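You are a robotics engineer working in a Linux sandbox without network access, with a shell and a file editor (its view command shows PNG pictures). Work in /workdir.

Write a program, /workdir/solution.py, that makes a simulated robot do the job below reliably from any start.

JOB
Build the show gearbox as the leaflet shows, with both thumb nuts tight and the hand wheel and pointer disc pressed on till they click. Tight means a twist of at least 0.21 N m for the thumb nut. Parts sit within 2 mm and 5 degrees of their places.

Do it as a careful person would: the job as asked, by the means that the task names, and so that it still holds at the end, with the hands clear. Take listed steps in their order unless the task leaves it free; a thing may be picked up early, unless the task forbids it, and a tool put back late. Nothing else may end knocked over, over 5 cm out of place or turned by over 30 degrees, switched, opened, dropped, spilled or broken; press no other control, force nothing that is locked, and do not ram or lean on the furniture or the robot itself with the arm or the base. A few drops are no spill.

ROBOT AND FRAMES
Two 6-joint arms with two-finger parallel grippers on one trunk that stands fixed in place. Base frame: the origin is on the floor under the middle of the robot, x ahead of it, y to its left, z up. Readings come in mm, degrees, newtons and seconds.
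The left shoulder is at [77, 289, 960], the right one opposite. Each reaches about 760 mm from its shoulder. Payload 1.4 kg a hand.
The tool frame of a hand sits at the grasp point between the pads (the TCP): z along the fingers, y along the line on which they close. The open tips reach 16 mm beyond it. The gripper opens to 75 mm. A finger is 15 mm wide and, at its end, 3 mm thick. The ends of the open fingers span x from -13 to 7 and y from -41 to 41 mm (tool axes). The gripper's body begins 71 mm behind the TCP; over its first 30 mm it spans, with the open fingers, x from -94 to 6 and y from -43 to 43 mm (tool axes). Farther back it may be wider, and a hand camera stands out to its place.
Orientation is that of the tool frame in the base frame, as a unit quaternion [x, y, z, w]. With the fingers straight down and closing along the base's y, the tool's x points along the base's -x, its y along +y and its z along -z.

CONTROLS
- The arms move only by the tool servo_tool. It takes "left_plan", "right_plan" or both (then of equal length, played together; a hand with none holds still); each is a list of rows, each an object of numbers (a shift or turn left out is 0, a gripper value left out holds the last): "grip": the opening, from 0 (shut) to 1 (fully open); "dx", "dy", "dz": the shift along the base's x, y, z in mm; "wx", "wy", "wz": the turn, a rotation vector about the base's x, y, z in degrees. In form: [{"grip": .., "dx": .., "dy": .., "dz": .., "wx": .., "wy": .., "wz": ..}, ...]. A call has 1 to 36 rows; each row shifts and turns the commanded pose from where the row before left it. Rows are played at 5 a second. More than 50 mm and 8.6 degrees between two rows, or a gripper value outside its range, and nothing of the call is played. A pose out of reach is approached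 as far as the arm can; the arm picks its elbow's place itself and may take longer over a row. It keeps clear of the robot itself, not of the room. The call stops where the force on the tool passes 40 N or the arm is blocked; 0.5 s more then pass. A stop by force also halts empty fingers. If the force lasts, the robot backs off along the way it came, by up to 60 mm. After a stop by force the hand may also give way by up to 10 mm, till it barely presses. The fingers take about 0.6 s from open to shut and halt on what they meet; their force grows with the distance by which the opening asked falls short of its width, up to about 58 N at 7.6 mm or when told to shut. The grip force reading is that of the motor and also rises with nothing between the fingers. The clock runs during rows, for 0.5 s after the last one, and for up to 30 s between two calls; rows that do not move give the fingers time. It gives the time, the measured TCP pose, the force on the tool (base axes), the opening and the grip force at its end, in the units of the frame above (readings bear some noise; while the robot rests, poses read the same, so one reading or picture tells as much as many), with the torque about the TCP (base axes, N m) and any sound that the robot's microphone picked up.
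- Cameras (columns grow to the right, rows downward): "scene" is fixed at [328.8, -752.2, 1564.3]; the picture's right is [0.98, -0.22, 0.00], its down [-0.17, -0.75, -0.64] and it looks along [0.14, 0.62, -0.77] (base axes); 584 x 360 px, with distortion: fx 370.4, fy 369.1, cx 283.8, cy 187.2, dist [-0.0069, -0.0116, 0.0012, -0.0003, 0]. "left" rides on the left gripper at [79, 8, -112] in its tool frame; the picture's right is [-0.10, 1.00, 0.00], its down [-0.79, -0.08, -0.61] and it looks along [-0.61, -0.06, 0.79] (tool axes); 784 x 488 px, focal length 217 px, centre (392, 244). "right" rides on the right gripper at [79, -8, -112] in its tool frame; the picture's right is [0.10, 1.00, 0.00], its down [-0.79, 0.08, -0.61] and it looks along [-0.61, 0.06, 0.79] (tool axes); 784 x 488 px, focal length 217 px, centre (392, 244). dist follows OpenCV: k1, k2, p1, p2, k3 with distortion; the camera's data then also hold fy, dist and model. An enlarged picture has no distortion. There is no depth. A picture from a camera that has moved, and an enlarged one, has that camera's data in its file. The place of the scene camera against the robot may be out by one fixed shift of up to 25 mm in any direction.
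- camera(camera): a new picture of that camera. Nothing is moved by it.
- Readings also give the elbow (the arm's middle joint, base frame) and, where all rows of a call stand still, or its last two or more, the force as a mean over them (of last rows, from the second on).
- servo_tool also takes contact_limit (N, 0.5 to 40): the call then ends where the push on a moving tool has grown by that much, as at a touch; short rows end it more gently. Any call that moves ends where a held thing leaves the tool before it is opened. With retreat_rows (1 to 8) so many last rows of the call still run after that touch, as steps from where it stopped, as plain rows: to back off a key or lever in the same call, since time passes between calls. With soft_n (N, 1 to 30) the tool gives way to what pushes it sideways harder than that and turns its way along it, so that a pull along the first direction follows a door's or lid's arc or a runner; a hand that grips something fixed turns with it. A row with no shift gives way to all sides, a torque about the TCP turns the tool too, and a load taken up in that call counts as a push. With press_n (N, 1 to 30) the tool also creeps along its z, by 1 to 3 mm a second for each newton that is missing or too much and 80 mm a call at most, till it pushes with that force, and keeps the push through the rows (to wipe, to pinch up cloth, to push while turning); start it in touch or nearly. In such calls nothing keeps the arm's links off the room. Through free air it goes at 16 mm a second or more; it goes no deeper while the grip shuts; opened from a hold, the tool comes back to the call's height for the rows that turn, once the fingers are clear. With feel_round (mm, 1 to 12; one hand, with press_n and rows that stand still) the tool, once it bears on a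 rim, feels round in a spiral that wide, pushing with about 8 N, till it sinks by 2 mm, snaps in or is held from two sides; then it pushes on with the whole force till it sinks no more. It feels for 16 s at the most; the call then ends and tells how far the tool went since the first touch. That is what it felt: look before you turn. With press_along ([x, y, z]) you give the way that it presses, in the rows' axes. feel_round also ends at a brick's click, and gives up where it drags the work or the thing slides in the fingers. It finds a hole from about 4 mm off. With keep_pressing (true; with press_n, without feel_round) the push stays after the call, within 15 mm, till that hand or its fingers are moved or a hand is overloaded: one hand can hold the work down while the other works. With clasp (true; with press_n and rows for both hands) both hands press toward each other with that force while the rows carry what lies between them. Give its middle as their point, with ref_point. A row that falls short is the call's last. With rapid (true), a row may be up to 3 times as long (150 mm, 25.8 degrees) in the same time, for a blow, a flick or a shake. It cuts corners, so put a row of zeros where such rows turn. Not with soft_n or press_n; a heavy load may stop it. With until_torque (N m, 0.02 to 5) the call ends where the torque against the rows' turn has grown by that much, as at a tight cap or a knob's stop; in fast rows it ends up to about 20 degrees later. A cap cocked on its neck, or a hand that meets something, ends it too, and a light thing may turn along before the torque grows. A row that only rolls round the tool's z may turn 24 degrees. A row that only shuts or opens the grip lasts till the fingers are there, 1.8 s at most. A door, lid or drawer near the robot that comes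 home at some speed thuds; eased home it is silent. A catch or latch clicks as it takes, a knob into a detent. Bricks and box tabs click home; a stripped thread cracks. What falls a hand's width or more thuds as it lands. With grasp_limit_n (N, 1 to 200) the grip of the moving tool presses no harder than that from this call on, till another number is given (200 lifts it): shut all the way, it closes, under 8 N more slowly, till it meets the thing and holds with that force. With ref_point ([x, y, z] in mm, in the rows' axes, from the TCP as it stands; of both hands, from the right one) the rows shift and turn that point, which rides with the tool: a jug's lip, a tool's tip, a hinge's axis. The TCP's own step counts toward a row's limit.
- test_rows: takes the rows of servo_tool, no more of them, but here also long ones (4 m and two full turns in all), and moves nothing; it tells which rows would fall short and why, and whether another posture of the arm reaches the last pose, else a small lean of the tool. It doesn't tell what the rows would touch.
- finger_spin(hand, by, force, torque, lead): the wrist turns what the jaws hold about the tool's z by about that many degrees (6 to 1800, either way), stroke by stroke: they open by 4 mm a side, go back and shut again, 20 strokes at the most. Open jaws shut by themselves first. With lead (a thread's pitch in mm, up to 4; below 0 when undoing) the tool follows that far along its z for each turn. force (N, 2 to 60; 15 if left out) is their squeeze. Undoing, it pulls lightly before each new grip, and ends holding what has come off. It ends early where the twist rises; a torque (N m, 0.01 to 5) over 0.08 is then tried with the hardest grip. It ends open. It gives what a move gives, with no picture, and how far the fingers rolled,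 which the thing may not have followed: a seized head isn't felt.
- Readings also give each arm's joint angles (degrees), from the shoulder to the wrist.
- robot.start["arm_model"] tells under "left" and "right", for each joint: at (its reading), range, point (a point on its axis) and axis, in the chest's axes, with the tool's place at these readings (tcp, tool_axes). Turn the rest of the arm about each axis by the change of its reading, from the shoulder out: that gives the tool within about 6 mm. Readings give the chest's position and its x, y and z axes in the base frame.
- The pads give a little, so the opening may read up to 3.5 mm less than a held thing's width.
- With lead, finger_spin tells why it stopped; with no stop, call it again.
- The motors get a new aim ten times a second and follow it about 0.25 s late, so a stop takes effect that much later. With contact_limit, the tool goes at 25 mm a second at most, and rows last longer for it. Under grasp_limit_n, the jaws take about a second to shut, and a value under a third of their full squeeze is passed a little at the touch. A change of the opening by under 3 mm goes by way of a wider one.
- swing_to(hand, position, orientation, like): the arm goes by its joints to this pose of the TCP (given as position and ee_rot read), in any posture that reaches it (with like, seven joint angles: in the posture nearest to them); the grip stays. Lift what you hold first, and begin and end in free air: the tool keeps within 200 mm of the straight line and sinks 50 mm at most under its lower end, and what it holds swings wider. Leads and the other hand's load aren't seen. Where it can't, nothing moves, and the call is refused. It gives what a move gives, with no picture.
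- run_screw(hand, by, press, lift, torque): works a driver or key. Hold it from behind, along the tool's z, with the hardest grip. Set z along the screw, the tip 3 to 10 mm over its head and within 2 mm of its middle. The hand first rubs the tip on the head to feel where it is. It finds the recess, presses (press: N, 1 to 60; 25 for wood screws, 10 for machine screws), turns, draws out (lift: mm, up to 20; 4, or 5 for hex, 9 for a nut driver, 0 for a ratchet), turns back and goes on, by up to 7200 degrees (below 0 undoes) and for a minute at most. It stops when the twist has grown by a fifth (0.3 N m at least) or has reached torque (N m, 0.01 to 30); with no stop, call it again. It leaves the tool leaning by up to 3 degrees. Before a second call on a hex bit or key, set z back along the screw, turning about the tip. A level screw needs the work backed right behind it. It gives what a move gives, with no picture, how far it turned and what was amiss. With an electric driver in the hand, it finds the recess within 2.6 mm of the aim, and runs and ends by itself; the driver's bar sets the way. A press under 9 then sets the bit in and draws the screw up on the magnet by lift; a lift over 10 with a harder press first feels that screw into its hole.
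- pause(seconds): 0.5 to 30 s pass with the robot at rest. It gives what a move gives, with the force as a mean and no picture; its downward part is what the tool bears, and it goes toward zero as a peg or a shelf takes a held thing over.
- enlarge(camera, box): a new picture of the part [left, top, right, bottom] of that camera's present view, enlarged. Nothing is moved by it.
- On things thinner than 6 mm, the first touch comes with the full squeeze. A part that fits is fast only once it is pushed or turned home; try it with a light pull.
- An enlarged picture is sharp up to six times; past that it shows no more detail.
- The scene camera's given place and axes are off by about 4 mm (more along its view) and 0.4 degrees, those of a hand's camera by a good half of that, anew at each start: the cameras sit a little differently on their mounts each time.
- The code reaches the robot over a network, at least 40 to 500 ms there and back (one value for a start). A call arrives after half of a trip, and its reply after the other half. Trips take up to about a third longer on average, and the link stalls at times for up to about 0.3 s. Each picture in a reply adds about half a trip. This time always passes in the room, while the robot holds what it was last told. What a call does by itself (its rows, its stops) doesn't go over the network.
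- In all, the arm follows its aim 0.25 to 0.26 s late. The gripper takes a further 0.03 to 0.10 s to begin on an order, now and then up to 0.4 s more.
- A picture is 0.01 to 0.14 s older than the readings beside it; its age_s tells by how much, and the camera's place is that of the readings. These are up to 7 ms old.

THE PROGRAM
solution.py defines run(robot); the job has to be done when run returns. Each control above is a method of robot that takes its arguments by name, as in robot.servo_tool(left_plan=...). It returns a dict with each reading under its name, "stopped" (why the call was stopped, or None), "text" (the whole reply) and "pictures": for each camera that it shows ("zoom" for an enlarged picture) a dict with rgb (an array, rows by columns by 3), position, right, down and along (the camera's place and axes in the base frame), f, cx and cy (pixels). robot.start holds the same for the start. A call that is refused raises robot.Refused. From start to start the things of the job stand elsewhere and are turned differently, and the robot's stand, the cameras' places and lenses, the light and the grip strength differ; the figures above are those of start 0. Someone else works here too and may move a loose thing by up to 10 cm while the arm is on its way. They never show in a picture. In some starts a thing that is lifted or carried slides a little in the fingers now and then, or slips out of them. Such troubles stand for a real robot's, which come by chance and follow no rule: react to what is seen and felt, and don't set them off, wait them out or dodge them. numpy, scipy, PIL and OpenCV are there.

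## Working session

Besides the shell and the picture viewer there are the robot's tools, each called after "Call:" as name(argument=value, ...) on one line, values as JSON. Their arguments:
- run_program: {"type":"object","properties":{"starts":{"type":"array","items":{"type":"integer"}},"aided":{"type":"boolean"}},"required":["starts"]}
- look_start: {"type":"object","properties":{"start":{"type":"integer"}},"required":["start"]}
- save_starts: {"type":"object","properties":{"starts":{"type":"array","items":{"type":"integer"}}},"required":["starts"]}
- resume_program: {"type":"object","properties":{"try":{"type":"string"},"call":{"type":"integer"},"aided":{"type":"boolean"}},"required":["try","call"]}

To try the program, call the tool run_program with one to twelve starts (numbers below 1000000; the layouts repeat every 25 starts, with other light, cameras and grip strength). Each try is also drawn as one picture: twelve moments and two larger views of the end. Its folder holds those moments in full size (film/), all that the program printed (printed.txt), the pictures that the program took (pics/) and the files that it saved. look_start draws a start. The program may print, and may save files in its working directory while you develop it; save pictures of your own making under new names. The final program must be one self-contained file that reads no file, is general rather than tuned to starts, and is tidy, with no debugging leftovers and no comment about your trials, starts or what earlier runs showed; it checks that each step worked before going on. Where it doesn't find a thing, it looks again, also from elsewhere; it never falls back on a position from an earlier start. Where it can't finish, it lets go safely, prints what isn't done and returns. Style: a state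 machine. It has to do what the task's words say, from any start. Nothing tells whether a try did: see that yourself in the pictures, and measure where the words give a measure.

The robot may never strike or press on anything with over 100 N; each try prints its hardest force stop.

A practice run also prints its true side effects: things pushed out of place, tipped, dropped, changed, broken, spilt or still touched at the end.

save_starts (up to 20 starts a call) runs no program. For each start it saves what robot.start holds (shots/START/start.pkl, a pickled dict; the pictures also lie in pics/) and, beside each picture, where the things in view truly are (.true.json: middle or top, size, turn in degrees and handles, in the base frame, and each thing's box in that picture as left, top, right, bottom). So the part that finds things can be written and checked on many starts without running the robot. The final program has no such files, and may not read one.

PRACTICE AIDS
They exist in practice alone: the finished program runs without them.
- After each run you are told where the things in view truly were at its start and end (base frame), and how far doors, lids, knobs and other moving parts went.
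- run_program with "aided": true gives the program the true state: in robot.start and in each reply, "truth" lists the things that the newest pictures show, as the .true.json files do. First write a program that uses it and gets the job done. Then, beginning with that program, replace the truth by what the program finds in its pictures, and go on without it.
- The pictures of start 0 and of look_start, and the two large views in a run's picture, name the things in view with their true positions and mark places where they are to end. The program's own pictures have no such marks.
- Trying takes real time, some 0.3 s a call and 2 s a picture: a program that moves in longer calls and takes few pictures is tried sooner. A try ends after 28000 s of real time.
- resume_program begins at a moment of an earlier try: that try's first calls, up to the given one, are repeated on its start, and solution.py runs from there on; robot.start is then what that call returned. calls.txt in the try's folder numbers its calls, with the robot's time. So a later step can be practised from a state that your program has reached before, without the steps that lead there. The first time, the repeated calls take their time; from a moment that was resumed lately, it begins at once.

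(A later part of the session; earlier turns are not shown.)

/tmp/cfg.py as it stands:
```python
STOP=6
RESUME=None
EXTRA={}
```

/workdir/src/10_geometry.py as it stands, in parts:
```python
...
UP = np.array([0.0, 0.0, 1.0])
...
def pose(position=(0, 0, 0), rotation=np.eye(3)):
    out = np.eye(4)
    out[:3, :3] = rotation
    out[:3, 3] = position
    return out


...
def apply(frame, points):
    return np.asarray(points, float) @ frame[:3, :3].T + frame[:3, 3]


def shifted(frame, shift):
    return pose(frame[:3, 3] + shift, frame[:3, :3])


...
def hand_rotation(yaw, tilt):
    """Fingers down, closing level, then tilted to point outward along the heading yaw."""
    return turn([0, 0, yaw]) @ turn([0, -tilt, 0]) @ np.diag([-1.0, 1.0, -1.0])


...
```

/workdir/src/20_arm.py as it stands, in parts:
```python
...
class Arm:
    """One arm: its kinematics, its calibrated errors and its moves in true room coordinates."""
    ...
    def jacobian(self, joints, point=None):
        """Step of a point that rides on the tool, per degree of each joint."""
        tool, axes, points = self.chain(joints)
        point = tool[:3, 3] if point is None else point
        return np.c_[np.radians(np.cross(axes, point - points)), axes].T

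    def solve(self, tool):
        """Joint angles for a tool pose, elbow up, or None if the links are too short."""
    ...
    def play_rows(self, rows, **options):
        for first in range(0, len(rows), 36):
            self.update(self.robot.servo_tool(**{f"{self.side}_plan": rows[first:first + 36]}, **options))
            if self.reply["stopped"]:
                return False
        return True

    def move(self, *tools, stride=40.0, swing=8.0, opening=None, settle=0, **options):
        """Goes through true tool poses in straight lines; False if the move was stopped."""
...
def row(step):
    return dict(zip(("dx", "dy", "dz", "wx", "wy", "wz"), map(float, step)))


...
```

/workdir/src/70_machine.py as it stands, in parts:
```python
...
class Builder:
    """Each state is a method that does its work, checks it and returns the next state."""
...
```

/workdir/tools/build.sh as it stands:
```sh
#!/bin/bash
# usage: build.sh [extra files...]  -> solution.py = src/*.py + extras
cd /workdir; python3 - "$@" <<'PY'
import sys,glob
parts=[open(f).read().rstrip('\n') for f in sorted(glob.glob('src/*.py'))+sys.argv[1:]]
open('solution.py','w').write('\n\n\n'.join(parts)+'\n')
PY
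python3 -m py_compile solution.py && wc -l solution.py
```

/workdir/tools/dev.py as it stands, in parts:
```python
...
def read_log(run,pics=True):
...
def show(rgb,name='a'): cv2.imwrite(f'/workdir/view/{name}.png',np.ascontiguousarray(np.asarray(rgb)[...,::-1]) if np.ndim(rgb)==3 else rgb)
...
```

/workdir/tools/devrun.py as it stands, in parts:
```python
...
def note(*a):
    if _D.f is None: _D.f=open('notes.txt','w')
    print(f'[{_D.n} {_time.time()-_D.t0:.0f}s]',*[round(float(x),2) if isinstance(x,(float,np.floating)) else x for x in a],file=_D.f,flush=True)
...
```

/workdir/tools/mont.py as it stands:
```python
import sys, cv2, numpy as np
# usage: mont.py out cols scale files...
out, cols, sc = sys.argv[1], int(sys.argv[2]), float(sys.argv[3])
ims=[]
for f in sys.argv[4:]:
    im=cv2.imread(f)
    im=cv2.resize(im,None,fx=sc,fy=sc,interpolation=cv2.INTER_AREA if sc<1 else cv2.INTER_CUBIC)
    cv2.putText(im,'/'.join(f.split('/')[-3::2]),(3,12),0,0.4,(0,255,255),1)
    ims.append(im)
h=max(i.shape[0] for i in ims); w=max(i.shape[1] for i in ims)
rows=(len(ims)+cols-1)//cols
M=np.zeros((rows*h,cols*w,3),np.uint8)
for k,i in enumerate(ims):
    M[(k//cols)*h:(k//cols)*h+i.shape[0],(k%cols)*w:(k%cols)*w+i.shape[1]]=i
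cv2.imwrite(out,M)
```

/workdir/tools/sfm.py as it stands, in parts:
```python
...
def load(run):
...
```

```bash
cd /workdir; cat src/70_machine.py src/90_run.py; cat tools/mk.sh tools/devrun.py tools/dev.py; sed -n 180,200p runs/011_start2/calls.txt | cut -c1-400
```

```text
# ---------------------------------------------------------------- the state machine

# Poses of the left hand from which the bench is surveyed: x, y, z, heading and tilt. The right hand mirrors them.
SURVEY = ((300, 470, 930, 20, 0), (430, 450, 895, 5, 18), (330, 400, 900, -45, 8), (480, 320, 915, -10, 15),
          (310, 290, 885, 5, 30), (260, 210, 930, -55, 0), (390, 170, 880, 20, 20), (560, 160, 920, -15, 35),
          (290, 80, 930, 0, 0), (390, 30, 870, -50, 32), (350, -30, 905, -15, 15), (530, -40, 890, -30, 42))
FINGERTIPS = block((-15, 12), (-47, 47), (-25, 24))
LANDMARKS = [BASE, BRIDGE, SHORT, SHORT, LONG, BUSH, BUSH, POINTER]
PLATES = [BASE, BRIDGE, FULL_HOLDER]
SMALL_PARTS = [OUTPUT, PINION, NUT, NUT, PILLAR, PILLAR, SHORT, SHORT, LONG, BLUE, YELLOW, BUSH, BUSH, WHEEL, POINTER]


class Builder:
    """Each state is a method that does its work, checks it and returns the next state."""

    def __init__(self, robot):
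        self.robot = robot
        self.arms = [Arm(robot, side) for side in ("left", "right")]
        self.steps, self.things, self.views = list(STEPS), [], []
        self.base = self.clutter = self.part = self.plan = self.hold = self.terrain = self.seat = None

    @property
    def step(self):
        return self.steps[0]

    @property
    def arm(self):
        return self.plan.arm

    @property
    def idle_arm(self):
        return self.arms[1 - self.arms.index(self.arm)]

    @property
    def others(self):
        return [thing for thing in self.things if thing is not self.part]

    def park(self, arm):
        """Takes an arm aside, to where its camera sees the base past its fingers."""
        place = np.array([270, 440 * arm.outward, 950])
        yaw = heading(self.base.middle - place) + 55 * arm.outward if self.base else 0
        goal = pose(place, hand_rotation(yaw, 5))
        if norm(difference(goal, arm.tool)) > 15:
            arm.move(shifted(arm.tool, max(920 - arm.tool[2, 3], 0) * UP), goal, settle=2)

    def survey(self):
        for arm in self.arms:
            self.park(arm)
        for arm in self.arms:
            views, fingertips = [], []
            for k, (x, y, z, yaw, tilt) in enumerate(SURVEY):
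                arm.move(pose([x, y * arm.outward, z], hand_rotation(yaw * arm.outward, tilt)), settle=2)
                views.append(arm.look())
                if k % 3 == 2:
                    fingertips.append(arm.look(apply(arm.tool, FINGERTIPS)))
            self.park(arm)
            arm.read_mount = nudged(arm.read_mount, np.mean([difference(view.read_mount, arm.read_mount) for view in views], 0))
            calibrate_mount(arm, fingertips)
            arm.bench_colour = bench_colour(views)
            self.views += views
        calibrate_by_spots(self.arms, self.views)
        landmarks = find(Mosaic(self.views, 12), LANDMARKS, [], 9)
        calibrate_by_things(self.arms, self.views, landmarks, (4, 3, 2, 1.2))
        self.things = find(Mosaic(self.views, 17), PLATES, [])
        self.things += find(Mosaic(self.views, 9), SMALL_PARTS, self.things)
        calibrate_by_things(self.arms, self.views, self.things, (2, 1.2, 0.7, 0.7))
        note("found", *(f"{t.kind.name} {t.frame[:3, 3]} {t.merit:.2f};" for t in self.things))  # dev
        note("errors", *(f"{a.errors} {a.mount_shift}" for a in self.arms))  # dev
        self.clutter = clutter_heights(Mosaic(self.views, 0), self.things)
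        self.base, bridge, holder = (next(thing for thing in self.things if thing.kind is kind) for kind in PLATES)
        self.base.placed, holder.kind, self.views = True, HOLDER, []
        self.things += [Thing(SHAFT, standing(holder.frame @ pose([x, 0, 0]), SHAFT.raised)) for x in SHAFTS]
        self.things.append(Thing(REST, standing(bridge.frame)))
        return self.choose

    def site(self, frame, gap, rise):
        kind = self.part.kind
        yaws = (heading(frame[:3, 0]), heading(-frame[:3, 0])) if kind is BRIDGE else ()
        return Site(apply(frame, kind.tips * UP), self.terrain, kind.width + 2 * gap, rise, yaws)

    def choose(self):
        """Picks the part for the next step, and the arm and grasp for it."""
        checkpoint(self)  # dev
        if not self.steps:
            return self.finish
        step, options = self.step, []
        self.seat = self.base.frame @ pose([step.x, 0, step.seat])
        for self.part in [thing for thing in self.things if thing.kind is step.kind and not thing.placed]:
            self.terrain = Terrain(self.others, self.clutter)
            plan = plan_for(self.arms, [self.site(self.part.frame, 6, 50), self.site(self.seat, 3, step.entry - step.seat + 15)])
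            if plan:
                options.append((plan, self.part, self.terrain))
        if not options:
            return self.finish
        self.plan, self.part, self.terrain = min(options, key=lambda option: option[0].cost)
        note("plan", step.kind.name, self.part.frame[:3, 3], self.arm.side, self.plan.tilt, np.array(self.plan.yaws), self.plan.cost)  # dev
        self.park(self.idle_arm)
        return self.approach

    def travel(self, goal, **options):
        points = hand_skin(max(self.arm.opening, options.get("opening", 0)))
        if self.hold is not None:
            points = np.r_[points, apply(self.hold, skin(self.part.kind.shape.corners, 10))]
        return self.arm.move(*self.terrain.route(self.arm.tool, goal, points), stride=32, settle=2, **options)

    def grasp_pose(self):
        return grasp_pose(apply(self.part.frame, self.part.kind.tips * UP), self.plan.yaws[0], self.plan.tilt)

    def approach(self):
        """Goes over the part and checks that it is still there."""
        part, arm = self.part, self.arm
        rise = part.kind.shape.height - part.kind.tips + 18
        self.travel(shifted(self.grasp_pose(), rise * UP), opening=min(part.kind.width + 30, FULL_OPENING))
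        view, hiding = arm.look(part.box(10)), in_the_way(self.others)
        fit = search(part.kind.shape, [part.frame], [view], box_grid(0.5, 4, 0), hiding)
        fit = refine(part.kind.shape, fit.frame, [view], spread(0.7, 0.4, 1.0 if part.kind is SHAFT else 0.2, 3), hiding, part.frame)
        note("hover", difference(fit.frame, part.frame), fit.support)  # dev
        sketch("hover", [view], [(part.kind.shape, fit.frame)], hiding)  # dev
        if fit.support < 0.45:
            return self.finish
        part.frame = fit.frame
        return self.grasp

    def grasp(self):
        part, arm, goal = self.part, self.arm, self.grasp_pose()
        arm.move(shifted(goal, (part.kind.shape.height - part.kind.tips + 4) * UP), stride=8, opening=part.kind.width + 12)
        arm.home_in(goal, PAD, 0.8, contact_limit=15)
        self.hold = inverse(arm.tool) @ part.frame
        arm.grip(0)
        note("grasp", arm.opening, arm.reply[arm.side + "_grasp_force"], arm.force, difference(inverse(arm.tool) @ part.frame, self.hold))  # dev
        if not -4.5 < arm.opening - part.kind.width < 2:
            return self.finish
        return self.carry

    def tool_for(self, height):
        """The tool pose that holds the part over its place, with its foot at this height in the base's frame."""
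        return self.seat @ pose((height - self.step.seat) * UP) @ inverse(self.hold)

    def carry(self):
        arm, part = self.arm, self.part
        spin = heading(part.frame[:3, 0]) + self.plan.yaws[1] - self.plan.yaws[0] - heading(self.seat[:3, 0])
        self.seat = self.seat @ pose(rotation=turn([0, 0, spin]))
        arm.move(shifted(arm.tool, 24 * UP), stride=8)
        note("lifted", arm.opening, arm.force, arm.reply["stopped"])  # dev
        self.travel(self.tool_for(self.step.entry + 16))
        note("carried", arm.opening, arm.force, arm.reply["stopped"])  # dev
        if arm.opening < part.kind.width - 5:
            return self.finish
        return self.align

    def register(self, views, hand=()):
        """The motion that takes these views of one camera to where the base shows that they are."""
        hiding = in_the_way([thing for thing in self.others if thing is not self.base], hand)
        fit = refine(BASE.shape, self.base.frame, views, spread(0.7, 0.4, 0.08, 0.15), hiding,
                     pivot=[self.step.x, 0, self.step.entry], reaches=(2, 1.2, 0.7, 0.4))
        note("register", views[0].arm.side, apply(fit.frame, [self.step.x, 0, self.step.entry]) - apply(self.base.frame, [self.step.x, 0, self.step.entry]), difference(fit.frame, self.base.frame)[3:], fit.support, np.sqrt(np.diag(fit.doubt)))  # dev
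        return self.base.frame @ inverse(fit.frame)

    def align(self):
        """Looks at the held part and the base with both hands' cameras."""
        arm, part, shape = self.arm, self.part, self.part.kind.shape
        part.frame = arm.tool @ self.hold
        whole, close = arm.look(), arm.look(part.box(8))
        across = self.idle_arm.look(np.r_[self.base.box(5), part.box(8)])
        own = self.register([whole, close], [(shape, part.frame)])
        hand = hand_bodies(close.tool, arm.opening)
        across.frame = inverse(own) @ self.register([across], hand + [(shape, part.frame)]) @ across.frame
        hiding = in_the_way(self.others, hand)
        expected = close.tool @ self.hold
        fit = search(shape, [expected], [close, across], box_grid(0.7, 3, 3), hiding)
        fit = refine(shape, fit.frame, [close, across], spread(1.5, 1.5, 1.0, 4), hiding, expected, part.kind.tips * UP)
        mono = refine(shape, fit.frame, [close], spread(1.5, 1.5, 1.0, 4), hiding, expected, part.kind.tips * UP)  # dev
        note("in hand", difference(fit.frame, expected), fit.support, np.sqrt(np.diag(fit.doubt)), "mono", difference(mono.frame, fit.frame))  # dev
        sketch("hand", [close, across, whole], [(shape, fit.frame), (BASE.shape, inverse(own) @ self.base.frame)], hiding)  # dev
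        self.hold = inverse(close.tool) @ fit.frame
        self.seat = inverse(own) @ self.seat
        return self.insert

    def height(self):
        """Height of the held part's foot in the frame of the base."""
        return (inverse(self.seat) @ self.arm.tool @ self.hold)[2, 3] + self.step.seat

    def insert(self):
        arm, step = self.arm, self.step
        arm.home_in(self.tool_for(step.entry + 1.5), self.hold[:3, 3], 0.6, contact_limit=10)
        for _ in range(30):
            height = self.height()
            free = arm.move(self.tool_for(height - (3 if height > step.entry - 6 else 6)), stride=3, contact_limit=10)
            note("down", (inverse(self.seat) @ arm.tool @ self.hold)[:2, 3], self.height(), arm.force, arm.reply["stopped"], sound(arm.reply))  # dev
            if not free or arm.force[2] > 8:
                break
        if self.height() > step.seat + 6:
            arm.play_rows([row(np.zeros(6))] * 3, press_n=10, feel_round=4, press_along=[0, 0, -1])
            note("felt", (inverse(self.seat) @ arm.tool @ self.hold)[:2, 3], self.height(), arm.reply["text"])  # dev
        if self.height() > step.entry - 5:
            return None
        return self.release

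    def release(self):
        arm, part = self.arm, self.part
        arm.move(shifted(arm.tool, 1.5 * UP))
        arm.grip(part.kind.width + 6)
        part.frame, part.placed, self.hold = self.seat, True, None
        arm.move(shifted(arm.tool, (max(self.step.entry - self.step.seat, part.kind.shape.height) - part.kind.tips + 12) * UP), stride=12, settle=2)
        return self.verify

    def verify(self):
        part, hiding = self.part, in_the_way(self.others, hand_bodies(self.arm.tool, self.arm.opening))
        views = [arm.look(part.box(12)) for arm in (self.arm, self.idle_arm)]
        fit = search(part.kind.shape, [part.frame], views, box_grid(0.5, 1.5, 6), hiding)
        fit = refine(part.kind.shape, fit.frame, views, spread(0.5, 3, 1, 5), hiding, part.frame)
        note("verify", difference(fit.frame, part.frame), fit.support)  # dev
        sketch("verify", views, [(part.kind.shape, fit.frame)], hiding)  # dev
        self.steps.pop(0)
        return self.choose

    def finish(self):
        for arm in self.arms:
            self.park(arm)
def run(robot):
    builder = Builder(robot)
    state = builder.survey
    while state:
        state = state()
#!/bin/bash
# usage: mk.sh STOP [run step]  : dev build; prints the call number to resume from
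cd /workdir; R=None; [ -n "$2" ] && R="'/workdir/runs/$2/ck$3.pkl'" && grep -m1 "=== step $3\$" runs/$2/notes.txt
printf "STOP=${1:-None}\nRESUME=$R\nEXTRA={}\n" > /tmp/cfg.py; [ -f /tmp/patch.py ] && cat /tmp/patch.py >> /tmp/cfg.py
tools/build.sh tools/devrun.py /tmp/cfg.py
# ---- dev harness
import pickle as _pickle, time as _time, os as _os, sys as _sys, types as _types, re as _re
np.set_printoptions(precision=2,suppress=True,linewidth=300)
_D=_types.SimpleNamespace(f=None,n=0,t0=_time.time(),k=0,stop=None,time=0)
def note(*a):
    if _D.f is None: _D.f=open('notes.txt','w')
    print(f'[{_D.n} {_time.time()-_D.t0:.0f}s]',*[round(float(x),2) if isinstance(x,(float,np.floating)) else x for x in a],file=_D.f,flush=True)
def sound(r): return {k:v for k,v in r.items() if not k.startswith(('left','right','chest')) and k not in ('time','text','pictures','stopped','truth')} or ''
class Counter:
    def __init__(s,robot): s.robot=robot; s.start=robot.start; s.Refused=robot.Refused
    def __getattr__(s,name):
        def f(**k):
            _D.n+=1; r=getattr(s.robot,name)(**k)
            if r.get('stopped') or sound(r): note('  !',name,r.get('stopped'),sound(r))
            if 'truth' in r: _D.truth=r['truth']
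            return r
        return f
def _named(): return {**{k.name:k for k in globals().values() if isinstance(k,Kind)},**{n:c for n,c in globals().items() if isinstance(c,type) and c.__module__==Builder.__module__}}
class _P(_pickle.Pickler):
    def persistent_id(s,o):
        if isinstance(o,Kind): return o.name
        if isinstance(o,Counter): return 'robot'
        if isinstance(o,type) and o.__module__==Builder.__module__: return o.__name__
def _load(path,robot=None):
    class U(_pickle.Unpickler):
        def persistent_load(s,i): return robot if i=='robot' else _named()[i]
    return U(open(path,'rb')).load()
def _dump(o,path): _P(open(path,'wb')).dump(o)
class _Stop(BaseException): pass
def checkpoint(b):
    k=len(STEPS)-len(b.steps); note('=== step',k)
    if not _os.path.exists(f'ck{k}.pkl'): _dump((_D.n,b),f'ck{k}.pkl')
    if _D.stop is not None and k>=_D.stop: raise _Stop
def sketch(name,views,items,hiding):
    ims=[]
    for v in views:
        I=v.rgb.copy()
        for n,(shape,frame) in enumerate(items):
            hid=[h for h in hiding(v) if h[0] is not BASE.shape or shape is not BASE.shape]
            for p in Contour(v,shape,frame,hid,most=400).drawn(frame)[0]: cv2.circle(I,tuple(int(round(a*16)) for a in p),10,[(255,0,255),(0,255,0)][n>0],-1,cv2.LINE_AA,4)
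        ims.append(I[::-1,::-1,::-1])
    cv2.imwrite(f'sk{_D.n:04d}_{name}.jpg',np.hstack(ims),[1,88])
    vs=[copy.copy(v) for v in views]
    for v in vs: v.cache={}; v.rgb=None
    _dump((vs,[f for _,f in items],_D.b),f'sk{_D.n:04d}_{name}.pkl') if _D.keep else None
def run(robot):
    robot=Counter(robot); _D.stop=STOP; _D.keep=False
    if RESUME:
        _D.n,b=_load(RESUME,robot); b.steps=list(STEPS[len(STEPS)-len(b.steps):]); state=b.choose
        for k,v in EXTRA.items(): b.__dict__.setdefault(k,v)
    else:
        b=Builder(robot); state=b.survey
    _D.b=b
    try:
        while state:
            note('--',state.__name__); state=state()
    except _Stop: pass
    print('steps done',len(STEPS)-len(b.steps),'real',round(_time.time()-_D.t0),'cpu',round(_time.process_time()))
"""offline helpers: exec(open('/workdir/tools/dev.py').read())"""
import pickle, glob, os, sys, types, time, json
_src=''.join(open(f).read()+'\n\n' for f in sorted(glob.glob('/workdir/src/*.py')))
open('/tmp/all_src.py','w').write(_src)
exec(compile(_src,'/tmp/all_src.py','exec'))
np.set_printoptions(precision=2,suppress=True,linewidth=200)
def read_log(run,pics=True):
    out=[]; f=open(f'/workdir/runs/{run}/log.pkl','rb')
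    while True:
        try: out.append(pickle.load(f))
        except Exception: break
    files=sorted([f for f in glob.glob(f'/workdir/runs/{run}/pics/*.png') if not os.path.basename(f).startswith('000_')],key=lambda f:int(os.path.basename(f).split('_')[0]))
    for n,k,r in out:
        for c,p in r.get('pictures',{}).items():
            if n=='start': p['rgb']=cv2.imdecode(np.frombuffer(p['rgb'],np.uint8),1)
            elif files:
                p['file']=files.pop(0)
                if pics: p['rgb']=cv2.imread(p['file'])[...,::-1]
    return out
def survey_views(run):
    log=read_log(run); robot=types.SimpleNamespace(start=log[0][2]); arms=[Arm(robot,s) for s in ('left','right')]; V=[]; truth={}
    for n,k,r in log:
        for t in r.get('truth',[]): truth[(t['name'],tuple(t['centre']))]=t
        for a in arms:
            if 'left_position' in r: a.update(r)
            if a.side in r['pictures'] or (n=='enlarge' and k['camera']==a.side):
                v=View(r['pictures'].get(a.side) or r['pictures']['zoom']); v.arm,v.joints,v.play,v.opening=a,a.joints,a.play,a.opening; v.frame=a.camera_frame(v,a.errors); V.append(v)
    return arms,V,list(truth.values())
def show(rgb,name='a'): cv2.imwrite(f'/workdir/view/{name}.png',np.ascontiguousarray(np.asarray(rgb)[...,::-1]) if np.ndim(rgb)==3 else rgb)
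def tile(ims,cols):
    h=max(i.shape[0] for i in ims); w=max(i.shape[1] for i in ims); rows=-(-len(ims)//cols); M=np.zeros((rows*h,cols*w,3),np.uint8)
    for k,i in enumerate(ims):
        i=i if i.ndim==3 else np.dstack([i]*3)
        M[k//cols*h:k//cols*h+i.shape[0],k%cols*w:k%cols*w+i.shape[1]]=i
    return M
def overlay(view,items,k=1,others=(),crop=None):
    I=cv2.resize(view.rgb,None,fx=k,fy=k,interpolation=cv2.INTER_CUBIC); allp=[]
    for n,(shape,frame) in enumerate(items):
        c=Contour(view,shape,frame,others,most=900); px=c.drawn(frame)[0]; allp.append(px)
        for p in px: cv2.circle(I,tuple(int(round(((a+.5)*k-.5)*16)) for a in p),12,[(255,0,255),(0,255,0),(255,255,0),(0,255,255)][n%4],-1,cv2.LINE_AA,4)
    if crop is not None and len(allp[0]):
        p=allp[0]*k; lo=np.maximum(p.min(0)-crop,0).astype(int); hi=(p.max(0)+crop).astype(int); I=I[lo[1]:hi[1],lo[0]:hi[0]]
    return np.ascontiguousarray(I[::-1,::-1])
def fitbox(I,w,h):
    s=min(w/I.shape[1],h/I.shape[0]); return cv2.resize(I,None,fx=s,fy=s,interpolation=cv2.INTER_AREA)
KINDS={k.name:k for k in list(globals().values()) if isinstance(k,Kind)}
def load_det(s):
    arms,A,truth,T=pickle.load(open(f'/workdir/cache/det{s}.pkl','rb')); return arms,A,truth,[Thing(KINDS[n],f) for n,f in T]
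180 265.8 s servo_tool
181 266.6 s servo_tool
182 268.1 s servo_tool
183 269.7 s servo_tool
184 269.8 s enlarge
185 269.9 s enlarge
186 272.8 s servo_tool
187 276.0 s servo_tool
188 276.1 s enlarge
189 277.4 s servo_tool
190 278.2 s servo_tool
191 279.0 s servo_tool
192 279.8 s servo_tool
193 280.6 s servo_tool
194 281.4 s servo_tool
195 282.2 s servo_tool
196 283.0 s servo_tool
197 283.8 s servo_tool
198 284.8 s servo_tool
199 285.6 s servo_tool
200 288.6 s servo_tool
```

View /workdir/runs/011_start2/film.png

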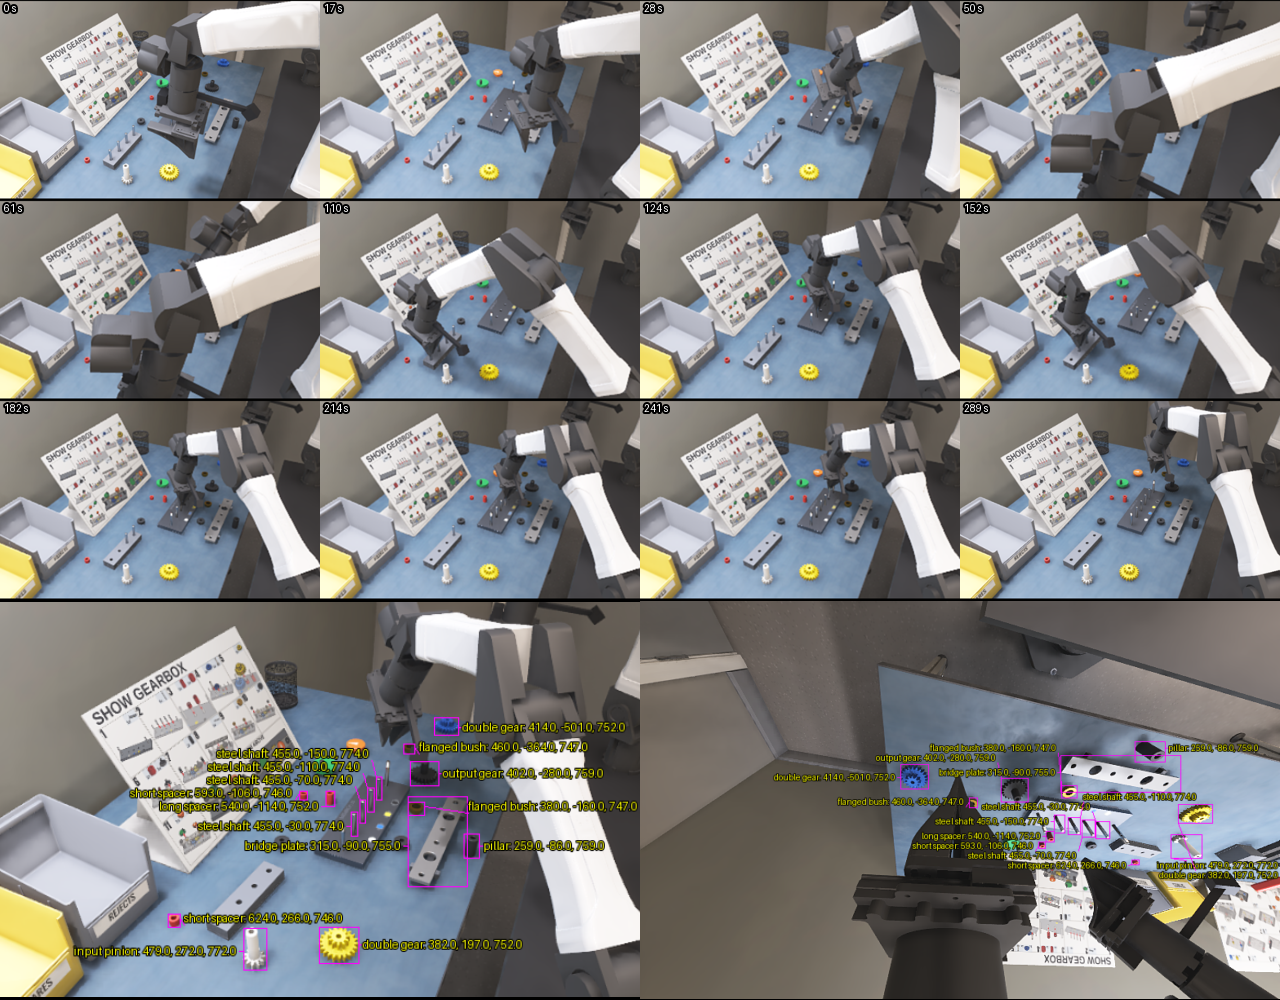

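```bash
cd /workdir; ls runs/011_start2/film; cat runs/011_start2/printed.txt | cut -c1-300 | tail -20; ls runs/011_start2/pics | tail -6; python3 tools/mont.py view/a.png 2 1 $(ls runs/011_start2/film/*.png | tail -4)
```

```text
00_0s.png
01_17s.png
02_28s.png
03_50s.png
04_61s.png
05_110s.png
06_124s.png
07_152s.png
08_182s.png
09_214s.png
10_241s.png
11_289s.png
steps done 4 real 478 cpu 73
210_zoom.json
210_zoom.png
211_zoom.json
211_zoom.png
214_zoom.json
214_zoom.png
```

View /workdir/view/a.png

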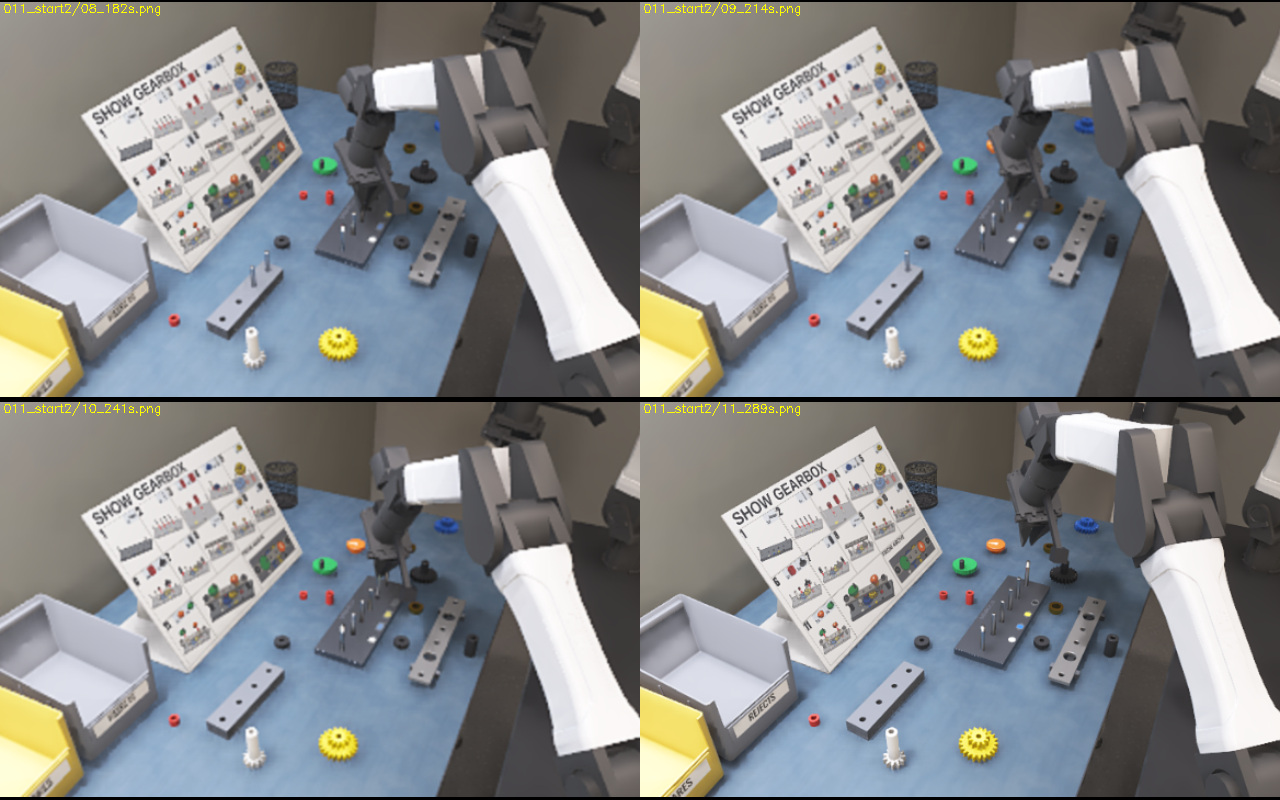

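```bash
cd /workdir; python3 - <<'E'
s=open('tools/devrun.py').read()
a=s.index('def sound(r)'); b=s.index('class Counter')
s=s[:a]+'''_STD=_re.compile(r"(time|(left|right)_(position|ee_rot|contact_force|mean force|torque|opening|grasp_force|joint angles|elbow)|chest \\w+|(left|right) joints allow.*|stops so far|taken|[\\d.]+ times; it.*|truth):?( |$)")
def sound(r): return ' | '.join(l for l in r['text'].splitlines() if not _STD.match(l)).replace("the force on the tool changed by as much as was asked; the commanded pose now lies on the row's line, as far along as the tool got",'contact')[:600]
'''+s[b:]
s=s.replace("if r.get('stopped') or sound(r): note('  !',name,r.get('stopped'),sound(r))","if name not in('camera','enlarge') and (r.get('stopped') or sound(r)): note('  !',name,'STOP' if r.get('stopped') else '',sound(r))")
open('tools/devrun.py','w').write(s)
E
tools/mk.sh 5 011_start2 4
```

```text
[185 455s] === step 4
1467 solution.py
```

Call:
resume_program(try="011_start2", call=185)

```text
start 2: the program ran to its end; ended at 287 s after 15 calls; force stops 1, the hardest at 40 N; side effects: none; picture: runs/012_start2/film.png
truly, at the start (base frame, mm): steel shaft middle [551.0, 242.0, 774.0], turned -94.0 degrees; steel shaft middle [548.0, 202.0, 774.0], turned -94.0 degrees; steel shaft middle [545.0, 162.0, 774.0], turned -94.0 degrees; steel shaft middle [542.0, 122.0, 774.0], turned -94.0 degrees; input pinion middle [479.0, 272.0, 772.0], turned -53.0 degrees; double gear middle [414.0, -501.0, 752.0], turned 120.0 degrees; double gear middle [382.0, 197.0, 752.0], turned 14.0 degrees; output gear middle [402.0, -280.0, 759.0], turned -143.0 degrees; short spacer middle [624.0, 266.0, 746.0], turned -75.0 degrees; short spacer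 middle [593.0, -106.0, 746.0], turned -24.0 degrees; long spacer middle [540.0, -114.0, 752.0], turned -80.0 degrees; bridge plate middle [315.0, -90.0, 755.0], turned -90.0 degrees; pillar middle [259.0, -86.0, 759.0], turned -123.0 degrees; flanged bush middle [460.0, -364.0, 747.0], turned -67.0 degrees; pillar middle [531.0, -437.0, 759.0], turned -145.0 degrees; flanged bush middle [380.0, -160.0, 747.0], turned 12.0 degrees
truly, at the end (base frame, mm): steel shaft middle [455.0, -30.0, 774.0], turned -128.0 degrees; steel shaft middle [455.0, -70.0, 774.0], turned -125.0 degrees; steel shaft middle [455.0, -110.0, 774.0], turned -123.0 degrees; steel shaft middle [455.0, -150.0, 774.0], turned -124.0 degrees; input pinion middle [479.0, 272.0, 772.0], turned -53.0 degrees; double gear middle [414.0, -501.0, 752.0], turned 120.0 degrees; double gear middle [382.0, 197.0, 752.0], turned 14.0 degrees; output gear middle [402.0, -280.0, 759.0], turned -143.0 degrees; short spacer middle [624.0, 266.0, 746.0], turned -75.0 degrees; short spacer middle [593.0, -106.0, 746.0], turned -24.0 degrees; long spacer middle [540.0, -114.0, 752.0], turned -80.0 degrees; bridge plate middle [315.0, -90.0, 755.0], turned -90.0 degrees; pillar middle [259.0, -86.0, 759.0], turned -123.0 degrees; flanged bush middle [460.0, -364.0, 747.0], turned -67.0 degrees; pillar middle [531.0, -437.0, 759.0], turned -145.0 degrees; flanged bush middle [380.0, -160.0, 747.0], turned 12.0 degrees
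steps done 4 real 324 cpu 2
```

```bash
cd /workdir; cat runs/012_start2/notes.txt | cut -c1-500
```

```text
[185 305s] -- choose
[185 305s] === step 4
[185 307s] plan short spacer [ 603.93 -115.26  740.16] right 28 [48.77 24.27] 5.32
[186 309s]   ! servo_tool  left hand out of reach, approached as far as the arm can: row 4 (row 4: the arm can't take that pose from this posture; short by 21.0 mm and 0.0 degrees)
[186 309s] -- approach
[187 312s]   ! servo_tool  right hand out of reach, approached as far as the arm can: row 12 (row 12: the arm would meet the other arm; short by 18.0 mm and 2.0 degrees)
[188 313s] hover [-0.63 -0.1  -0.34 -0.02 -0.   -0.75] 0.91
[188 313s] -- grasp
[189 315s]   ! servo_tool  right hand out of reach, approached as far as the arm can: row 1 (row 1: the arm would meet the other arm; short by 8.0 mm and 1.0 degrees)
[189 315s]    home [107.31 114.3  -84.49] [ 3.06 -6.06 17.18] [-0.2  0.2 -0.4]
[190 316s]   ! servo_tool  right hand out of reach, approached as far as the arm can: row 1 (row 1: the arm would meet the other arm; short by 11.0 mm and 1.0 degrees)
[190 316s]    home [107.31 114.3  -84.49] [ 3.06 -6.06 17.18] [-1.3  0.6  1.2]
[191 317s]   ! servo_tool  right hand out of reach, approached as far as the arm can: row 1 (row 1: the arm would meet the other arm; short by 11.0 mm and 1.0 degrees)
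[191 317s]    home [107.31 114.3  -84.49] [ 3.06 -6.06 17.18] [-0.8 -0.7  0.1]
[192 317s]   ! servo_tool  right hand out of reach, approached as far as the arm can: row 1 (row 1: the arm would meet the other arm; short by 12.0 mm and 1.0 degrees)
[192 317s]    home [107.4  114.19 -84.49] [ 3.06 -6.06 17.18] [ 0.5  0.2 -0.2]
[193 319s]   ! servo_tool  right hand out of reach, approached as far as the arm can: row 1 (row 1: the arm would meet the other arm; short by 11.0 mm and 1.0 degrees)
[193 319s]    home [107.4  114.19 -84.49] [ 3.06 -6.06 17.18] [ 0.8 -0.6  0.7]
[194 319s]   ! servo_tool  right hand out of reach, approached as far as the arm can: row 1 (row 1: the arm would meet the other arm; short by 12.0 mm and 1.0 degrees)
[194 319s]    home [107.4  114.19 -84.39] [ 3.06 -6.06 17.18] [-0.1  1.1  0.5]
[195 320s]   ! servo_tool  right hand out of reach, approached as far as the arm can: row 1 (row 1: the arm would meet the other arm; short by 12.0 mm and 1.0 degrees)
[195 320s]    home [107.4  114.19 -84.39] [ 3.06 -6.06 17.18] [-1.   0.1  0.2]
[196 321s]   ! servo_tool  right hand out of reach, approached as far as the arm can: row 1 (row 1: the arm would meet the other arm; short by 11.0 mm and 1.0 degrees)
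[196 321s]    home [107.4  114.19 -84.39] [ 3.06 -6.06 17.18] [ 0.4 -0.2 -0.4]
[197 321s]   ! servo_tool  right hand out of reach, approached as far as the arm can: row 1 (row 1: the arm would meet the other arm; short by 11.0 mm and 1.0 degrees)
[198 322s] grasp 0.0 40.8 [1.02 0.02 0.08] [-0.08 -0.3  -0.04  0.04 -0.02  0.22]
[198 322s] -- finish
[199 323s]   ! servo_tool  left hand out of reach, approached as far as the arm can: row 1 (row 1: the arm can't take that pose from this posture; short by 17.0 mm and 0.0 degrees)
[200 324s]   ! servo_tool  right hand out of reach, approached as far as the arm can: row 1 (row 1: the arm would meet the other arm; short by 21.0 mm and 0.0 degrees)
```

```bash
cd /workdir; tail -n 45 runs/010_start2/solution.py | cut -c1-220; ls runs/009_start2 runs/010_start2; wc -l runs/009_start2/calls.txt runs/010_start2/calls.txt
```

```text
        for yaw in self.yaws or ahead + np.array(sorted(range(-105, 106, 15), key=abs)):
            tool, cost = grasp_pose(self.point, yaw, tilt), (wrap(yaw - ahead) / 60) ** 2
            clearance = self.terrain.clearance(apply(tool, points)) if cost < best[0] else -1
            if clearance < 0:
                continue
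            cost += 30 / (1 + clearance) ** 1.5
            slack = min(arm.slack(tool), arm.slack(shifted(tool, self.rise * UP))) if cost < best[0] else -1
            if slack > 1:
                best = min(best, (cost + 12 / slack, yaw))
        return best


@dataclass
class Plan:
    cost: float
    arm: Arm
    tilt: float
    yaws: list


def plan_for(arms, sites):
    """The arm, and the tilt and headings of its hand, that suit all the sites best; None if none does."""
    plans = []
    for tilt, arm in itertools.product((12, 20, 4, 28, -5, 35, 42, -15, 48), arms):
        cost, yaws = ((tilt - 12) / 14) ** 2, []
        for site in sites:
            too_far = norm((site.point - arm.foot)[:2]) > 580 + 4 * tilt
            if too_far or cost >= min((plan.cost for plan in plans), default=np.inf):
                break
            extra, yaw = site.best_yaw(arm, tilt)
            cost, yaws = cost + extra, yaws + [yaw]
        else:
            if np.isfinite(cost):
                plans.append(Plan(cost, arm, tilt, yaws))
    return min(plans, key=lambda plan: plan.cost, default=None)


def run(robot):
    a=Arm(robot,'right'); f=open('o.txt','w')
    np.set_printoptions(precision=2,suppress=True,linewidth=200)
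    for name,rows,opt in (('1x2',[{'dz':-2}],{}),('1x2+2still',[{'dz':-2}]+[{'dz':0}]*2,{}),('4x.5',[{'dz':-.5}]*4,{}),('10x.2',[{'dz':-.2}]*10,{}),('30x.07',[{'dz':-2/30}]*30,{}),('lim',[{'dz':-2}],dict(contact_limit=8)
        a.move(pose([450,-120,920],hand_rotation(25,15))); a.play_rows([{'dz':-5}]*2); P=[];F=[];st=0; t=a.reply['time']
        for k in range(14):
            st+=not a.play_rows(rows,**opt); P.append(np.r_[a.read[:3,3]-UP*k*sum(r['dz'] for r in rows),difference(a.read,pose(rotation=hand_rotation(25,15)))[3:]]); F.append(a.force)
        print(name,st,'t %.1f'%((a.reply['time']-t)/14),'sd',np.std(P,0),'dsd',np.std(np.diff(P,axis=0),0)[:3]/2**.5,'F',np.mean(F,0),np.std(F,0))
runs/009_start2:
calls.txt
film
film.png
log.pkl
pics
printed.txt
solution.py

runs/010_start2:
calls.txt
film
film.png
o.txt
pics
printed.txt
solution.py
 102 runs/009_start2/calls.txt
 144 runs/010_start2/calls.txt
 246 total
```

```bash
cd /workdir; cat runs/010_start2/printed.txt; cat > /tmp/a.py <<'E'
exec(open('/workdir/tools/dev.py').read())
log=read_log('009_start2',False); robot=types.SimpleNamespace(start=log[0][2])
import matplotlib; matplotlib.use('Agg'); import matplotlib.pyplot as plt
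print([(n,list(k)) for n,k,r in log[1:4]])
E
OMP_NUM_THREADS=1 python3 /tmp/a.py; tail -n 16 runs/009_start2/solution.py | cut -c1-260
```

```text
1x2 0 t 0.8 sd [0.29 0.25 0.44 0.06 0.04 0.04] dsd [0.33 0.22 0.47] F [ 0.21 -0.01  0.65] [1.12 0.7  0.56]
1x2+2still 0 t 1.2 sd [0.36 0.27 1.02 0.07 0.1  0.05] dsd [0.28 0.16 0.36] F [0.34 0.03 0.78] [0.88 0.36 0.26]
4x.5 0 t 1.4 sd [0.41 0.36 1.44 0.1  0.2  0.03] dsd [0.33 0.27 0.49] F [ 0.16 -0.16  0.57] [0.95 0.49 0.6 ]
10x.2 0 t 2.6 sd [0.34 0.17 1.28 0.03 0.14 0.  ] dsd [0.29 0.16 0.53] F [0.29 0.12 0.39] [0.63 0.49 0.39]
30x.07 0 t 6.6 sd [0.33 0.33 3.66 0.05 0.11 0.06] dsd [0.31 0.35 0.48] F [0.35 0.2  0.47] [1.42 0.73 0.58]
lim 0 t 0.8 sd [0.29 0.38 0.93 0.04 0.13 0.05] dsd [0.36 0.31 0.64] F [0.36 0.17 0.75] [1.58 1.04 0.81]
lim4 8 t 1.2 sd [0.24 0.3  5.8  0.07 0.12 0.06] dsd [0.24 0.32 0.5 ] F [-0.08 -0.14  0.01] [0.88 0.51 0.82]
soft 0 t 0.8 sd [0.49 0.39 0.93 0.06 0.11 0.05] dsd [0.55 0.33 0.57] F [-0.16 -0.28  0.69] [1.89 1.04 0.49]
tiny 0 t 0.8 sd [0.05 0.05 0.05 0.   0.   0.  ] dsd [0.02 0.02 0.02] F [1.03 0.56 0.38] [0.18 0.2  0.18]
        for x,y,z,yaw,tilt in SURVEY:
            T=pose([x,y*a.outward,z],hand_rotation(yaw*a.outward,tilt))
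            if not a.move(T,settle=2): print('stop',a.reply['stopped'])
            V.append(a.look())
        a.move(park(a))
    print(calibrate(arms,V))
    L,R=arms
    for a in arms:
        for op in (75,50,25,10,0):
            a.grip(op); a.look(apply(a.tool,block((-15,10),(-op/2-8,op/2+8),(-30,22)))); print(a.opening)
        a.grip(75)
    R.move(pose([380,-60,930],hand_rotation(75,45)),settle=2)
    for op,yaw,tilt,z in ((75,0,0,890),(30,0,0,890),(30,-45,0,890),(30,-90,0,890),(75,-90,0,890),(30,-135,0,890),(30,45,0,890),(30,75,0,890),(30,-90,35,890)):
        L.move(pose([390,90,z],hand_rotation(yaw,tilt)),settle=3,opening=op)
        R.look(apply(L.tool,block((-100,90),(-60,60),(-150,22)))); R.look(apply(L.tool,block((-30,10),(-op/2-8,op/2+8),(-35,22))))
    robot.save()Traceback (most recent call last):
  File "/tmp/a.py", line 3, in <module>
    import matplotlib; matplotlib.use('Agg'); import matplotlib.pyplot as plt
    ^^^^^^^^^^^^^^^^^
ModuleNotFoundError: No module named 'matplotlib'
```

```bash
cd /workdir; cat > /tmp/patch.py <<'E'
def _exp(self):
    L,R=self.arms
    L.move(pose([270,440,950],hand_rotation(-15,5)))
    R.move(pose([500,-270,830],hand_rotation(15,15)),opening=30)
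    rng=np.random.default_rng(0); out=[]; c=np.zeros(3)
    for k in range(130):
        s=rng.normal(size=3)*[1,1,2]*rng.choice([.5,1,2,4])-0.15*c; c+=s
        st=int(rng.choice([0,0,2]))
        R.play_rows([row(np.r_[s,0,0,0])]+[row(np.zeros(6))]*st); out.append((c.copy(),R.read,R.joints,R.force,R.reply['right_torque'],st))
    _pickle.dump(out,open('fr.pkl','wb'))
    R.move(pose([500,-270,775],hand_rotation(15,15)))
    for k in range(16):
        R.move(shifted(R.tool,-3*UP)); note('touch',apply(R.tool,[6.3,0,13.7]),R.force)
    for k in range(10):
        R.move(shifted(R.tool,3*UP)); note('up',apply(R.tool,[6.3,0,13.7]),R.force)
    R.play_rows([row(np.zeros(6))]*3,press_n=8,press_along=[0,0,-1]); note('press',apply(R.tool,[6.3,0,13.7]),R.force,R.reply['right_contact_force'],R.reply['time'])
    R.play_rows([row(np.zeros(6))]*3); note('after',apply(R.tool,[6.3,0,13.7]),R.force,R.reply['time'])
    for k in range(8):
        R.move(shifted(R.tool,4*UP)); note('up',apply(R.tool,[6.3,0,13.7]),R.force)
Builder.choose=_exp
E
tools/mk.sh 5 011_start2 4
```

```text
[185 455s] === step 4
1487 solution.py
```

Call:
resume_program(try="011_start2", call=185)

```text
start 2: the program ran to its end; ended at 429 s after 169 calls; force stops 0; side effects: none; picture: runs/013_start2/film.png
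truly, at the start (base frame, mm): steel shaft middle [551.0, 242.0, 774.0], turned -94.0 degrees; steel shaft middle [548.0, 202.0, 774.0], turned -94.0 degrees; steel shaft middle [545.0, 162.0, 774.0], turned -94.0 degrees; steel shaft middle [542.0, 122.0, 774.0], turned -94.0 degrees; input pinion middle [479.0, 272.0, 772.0], turned -53.0 degrees; double gear middle [414.0, -501.0, 752.0], turned 120.0 degrees; double gear middle [382.0, 197.0, 752.0], turned 14.0 degrees; output gear middle [402.0, -280.0, 759.0], turned -143.0 degrees; short spacer middle [624.0, 266.0, 746.0], turned -75.0 degrees; short spacer middle [593.0, -106.0, 746.0], turned -24.0 degrees; long spacer middle [540.0, -114.0, 752.0], turned -80.0 degrees; bridge plate middle [315.0, -90.0, 755.0], turned -90.0 degrees; pillar middle [259.0, -86.0, 759.0], turned -123.0 degrees; flanged bush middle [460.0, -364.0, 747.0], turned -67.0 degrees; pillar middle [531.0, -437.0, 759.0], turned -145.0 degrees; flanged bush middle [380.0, -160.0, 747.0], turned 12.0 degrees
truly, at the end (base frame, mm): steel shaft middle [455.0, -30.0, 774.0], turned -128.0 degrees; steel shaft middle [455.0, -70.0, 774.0], turned -125.0 degrees; steel shaft middle [455.0, -110.0, 774.0], turned -123.0 degrees; steel shaft middle [455.0, -150.0, 774.0], turned -124.0 degrees; input pinion middle [479.0, 272.0, 772.0], turned -53.0 degrees; double gear middle [414.0, -501.0, 752.0], turned 120.0 degrees; output gear middle [402.0, -280.0, 759.0], turned -143.0 degrees; short spacer middle [624.0, 266.0, 746.0], turned -75.0 degrees; short spacer middle [593.0, -106.0, 746.0], turned -24.0 degrees; long spacer middle [540.0, -114.0, 752.0], turned -80.0 degrees; bridge plate middle [315.0, -90.0, 755.0], turned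 -90.0 degrees; pillar middle [259.0, -86.0, 759.0], turned -123.0 degrees; flanged bush middle [460.0, -364.0, 747.0], turned -67.0 degrees; pillar middle [531.0, -437.0, 759.0], turned -145.0 degrees; flanged bush middle [380.0, -160.0, 747.0], turned 12.0 degrees; thumb nut middle [561.0, 40.0, 747.0], turned -151.0 degrees
steps done 4 real 117 cpu 1
```

```bash
cd /workdir; cat runs/013_start2/notes.txt | cut -c1-200; cat > /tmp/a.py <<'E'
exec(open('/workdir/tools/dev.py').read())
log=read_log('009_start2',False); robot=types.SimpleNamespace(start=log[0][2]); a=Arm(robot,'right')
D=pickle.load(open('/workdir/runs/013_start2/fr.pkl','rb'))
C=np.array([d[0] for d in D]); P=np.array([d[1][:3,3] for d in D])
T0=pose((P-C).mean(0),Rotation.from_matrix([d[1][:3,:3] for d in D]).mean().as_matrix())
QC=np.array([a.solve(shifted(T0,c)) for c in C]); Q=np.array([a.solve(d[1]) for d in D])
print('pos lag sd',(P-C).std(0),'joint lag sd',(QC-Q).std(0)); print(a.jacobian(Q[0])[:3])
I=np.full((700,1500,3),255,np.uint8)
for j in range(6):
    x0,y0=250+500*(j%3),175+350*(j//3); cv2.line(I,(x0-240,y0),(x0+240,y0),(200,)*3); cv2.line(I,(x0,y0-170),(x0,y0+170),(200,)*3)
    for k in range(1,len(D)):
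        cv2.circle(I,(int(x0+120*(QC[k,j]-Q[k-1,j])),int(y0-240*(QC[k,j]-Q[k,j]))),3,(255,0,0) if D[k][5] else (0,0,255),-1)
show(I)
E
OMP_NUM_THREADS=1 python3 /tmp/a.py
```

```text
[185 1s] -- _exp
[319 94s] touch [ 499.83 -269.3   766.34] [-1.5  0.4  1.2]
[320 94s] touch [ 500.43 -269.53  763.56] [-0.2  0.2 -0.4]
[321 95s] touch [ 500.62 -269.66  759.85] [0.8 0.8 2.3]
[322 95s] touch [ 500.66 -269.74  757.36] [ 0.  -0.1  0.7]
[323 96s] touch [ 500.19 -270.48  753.86] [0.5 0.9 0. ]
[324 96s] touch [ 500.68 -269.53  750.27] [0.  0.5 0.8]
[325 97s] touch [ 500.24 -269.93  747.37] [-5.4  0.   0.6]
[326 97s] touch [ 500.36 -269.63  744.87] [ 0.4 -0.3  2.2]
[327 98s] touch [ 500.01 -269.86  741.96] [0.1 0.2 1.4]
[328 99s] touch [ 500.02 -269.76  741.86] [-0.8 -0.2  3.6]
[329 100s] touch [ 499.89 -269.93  741.65] [-0.6 -0.4  5.5]
[330 100s] touch [ 499.97 -270.2   741.45] [-4.9 -0.3  5.1]
[331 101s] touch [ 500.01 -269.93  741.36] [-1.2  0.3  8.1]
[332 102s] touch [ 500.02 -269.63  741.26] [-2.7 -0.3  8.9]
[333 103s] touch [ 500.11 -269.73  741.26] [-4.   0.3 10.2]
[334 104s] touch [ 500.02 -269.83  740.96] [-4.3 -0.5 12. ]
[335 104s] up [ 500.11 -269.73  741.46] [-4.5 -0.9 10. ]
[336 105s] up [ 500.1  -269.64  741.66] [-5.  -2.   7.3]
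[337 105s] up [ 500.09 -269.75  741.77] [-3.1  0.1  5.5]
[338 106s] up [ 499.96 -269.65  741.67] [-1.2  0.4  6.2]
[339 107s] up [ 499.96 -269.75  741.67] [-1.3  0.   4.2]
[340 107s] up [ 499.96 -269.75  741.77] [-1.   0.5  3. ]
[341 108s] up [ 499.95 -269.75  741.97] [0.4 0.3 1.4]
[342 108s] up [ 500.08 -269.65  742.07] [-1.   0.2 -0.2]
[343 109s] up [ 499.22 -270.15  741.85] [ 0.6  0.2 -0.5]
[344 110s] up [ 497.66 -269.81  742.81] [ 1.  -0.3  0.1]
[345 110s] press [ 501.42 -269.61  741.9 ] [-0.9  -0.02  1.58] [0.4, -0.4, 3.8] 421.6
[346 111s] after [ 501.44 -269.75  741.6 ] [-0.21  0.02  1.49] 422.8
[347 112s] up [ 501.35 -270.37  741.7 ] [-3.3 -0.3  0.4]
[348 112s] up [ 499.75 -269.75  742.16] [-0.6 -0.1 -0.8]
[349 113s] up [ 497.55 -270.34  744.51] [ 1.1  0.2 -1.3]
[350 114s] up [ 497.4  -270.05  749.35] [ 0.7  0.5 -1.8]
[351 115s] up [ 496.79 -270.25  753.04] [-0.5  0.7 -1.5]
[352 116s] up [ 496.97 -270.16  756.23] [-0.8 -0.1 -0.1]
[353 116s] up [ 497.54 -270.13  760.94] [ 5.5  0.2 -2. ]
[354 117s] up [ 496.76 -269.96  764.42] [-0.7  0.1 -1.3]
pos lag sd [1.14 0.92 2.62] joint lag sd [0.12 0.36 0.27 0.24 0.09 0.14]
[[-0.66 -2.26 -5.82 -4.25  0.25 -0.22]
 [ 7.53 -0.19 -0.5  -0.36 -2.89  0.74]
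 [ 0.   -7.21 -4.3  -0.19 -0.01  0.01]]
```

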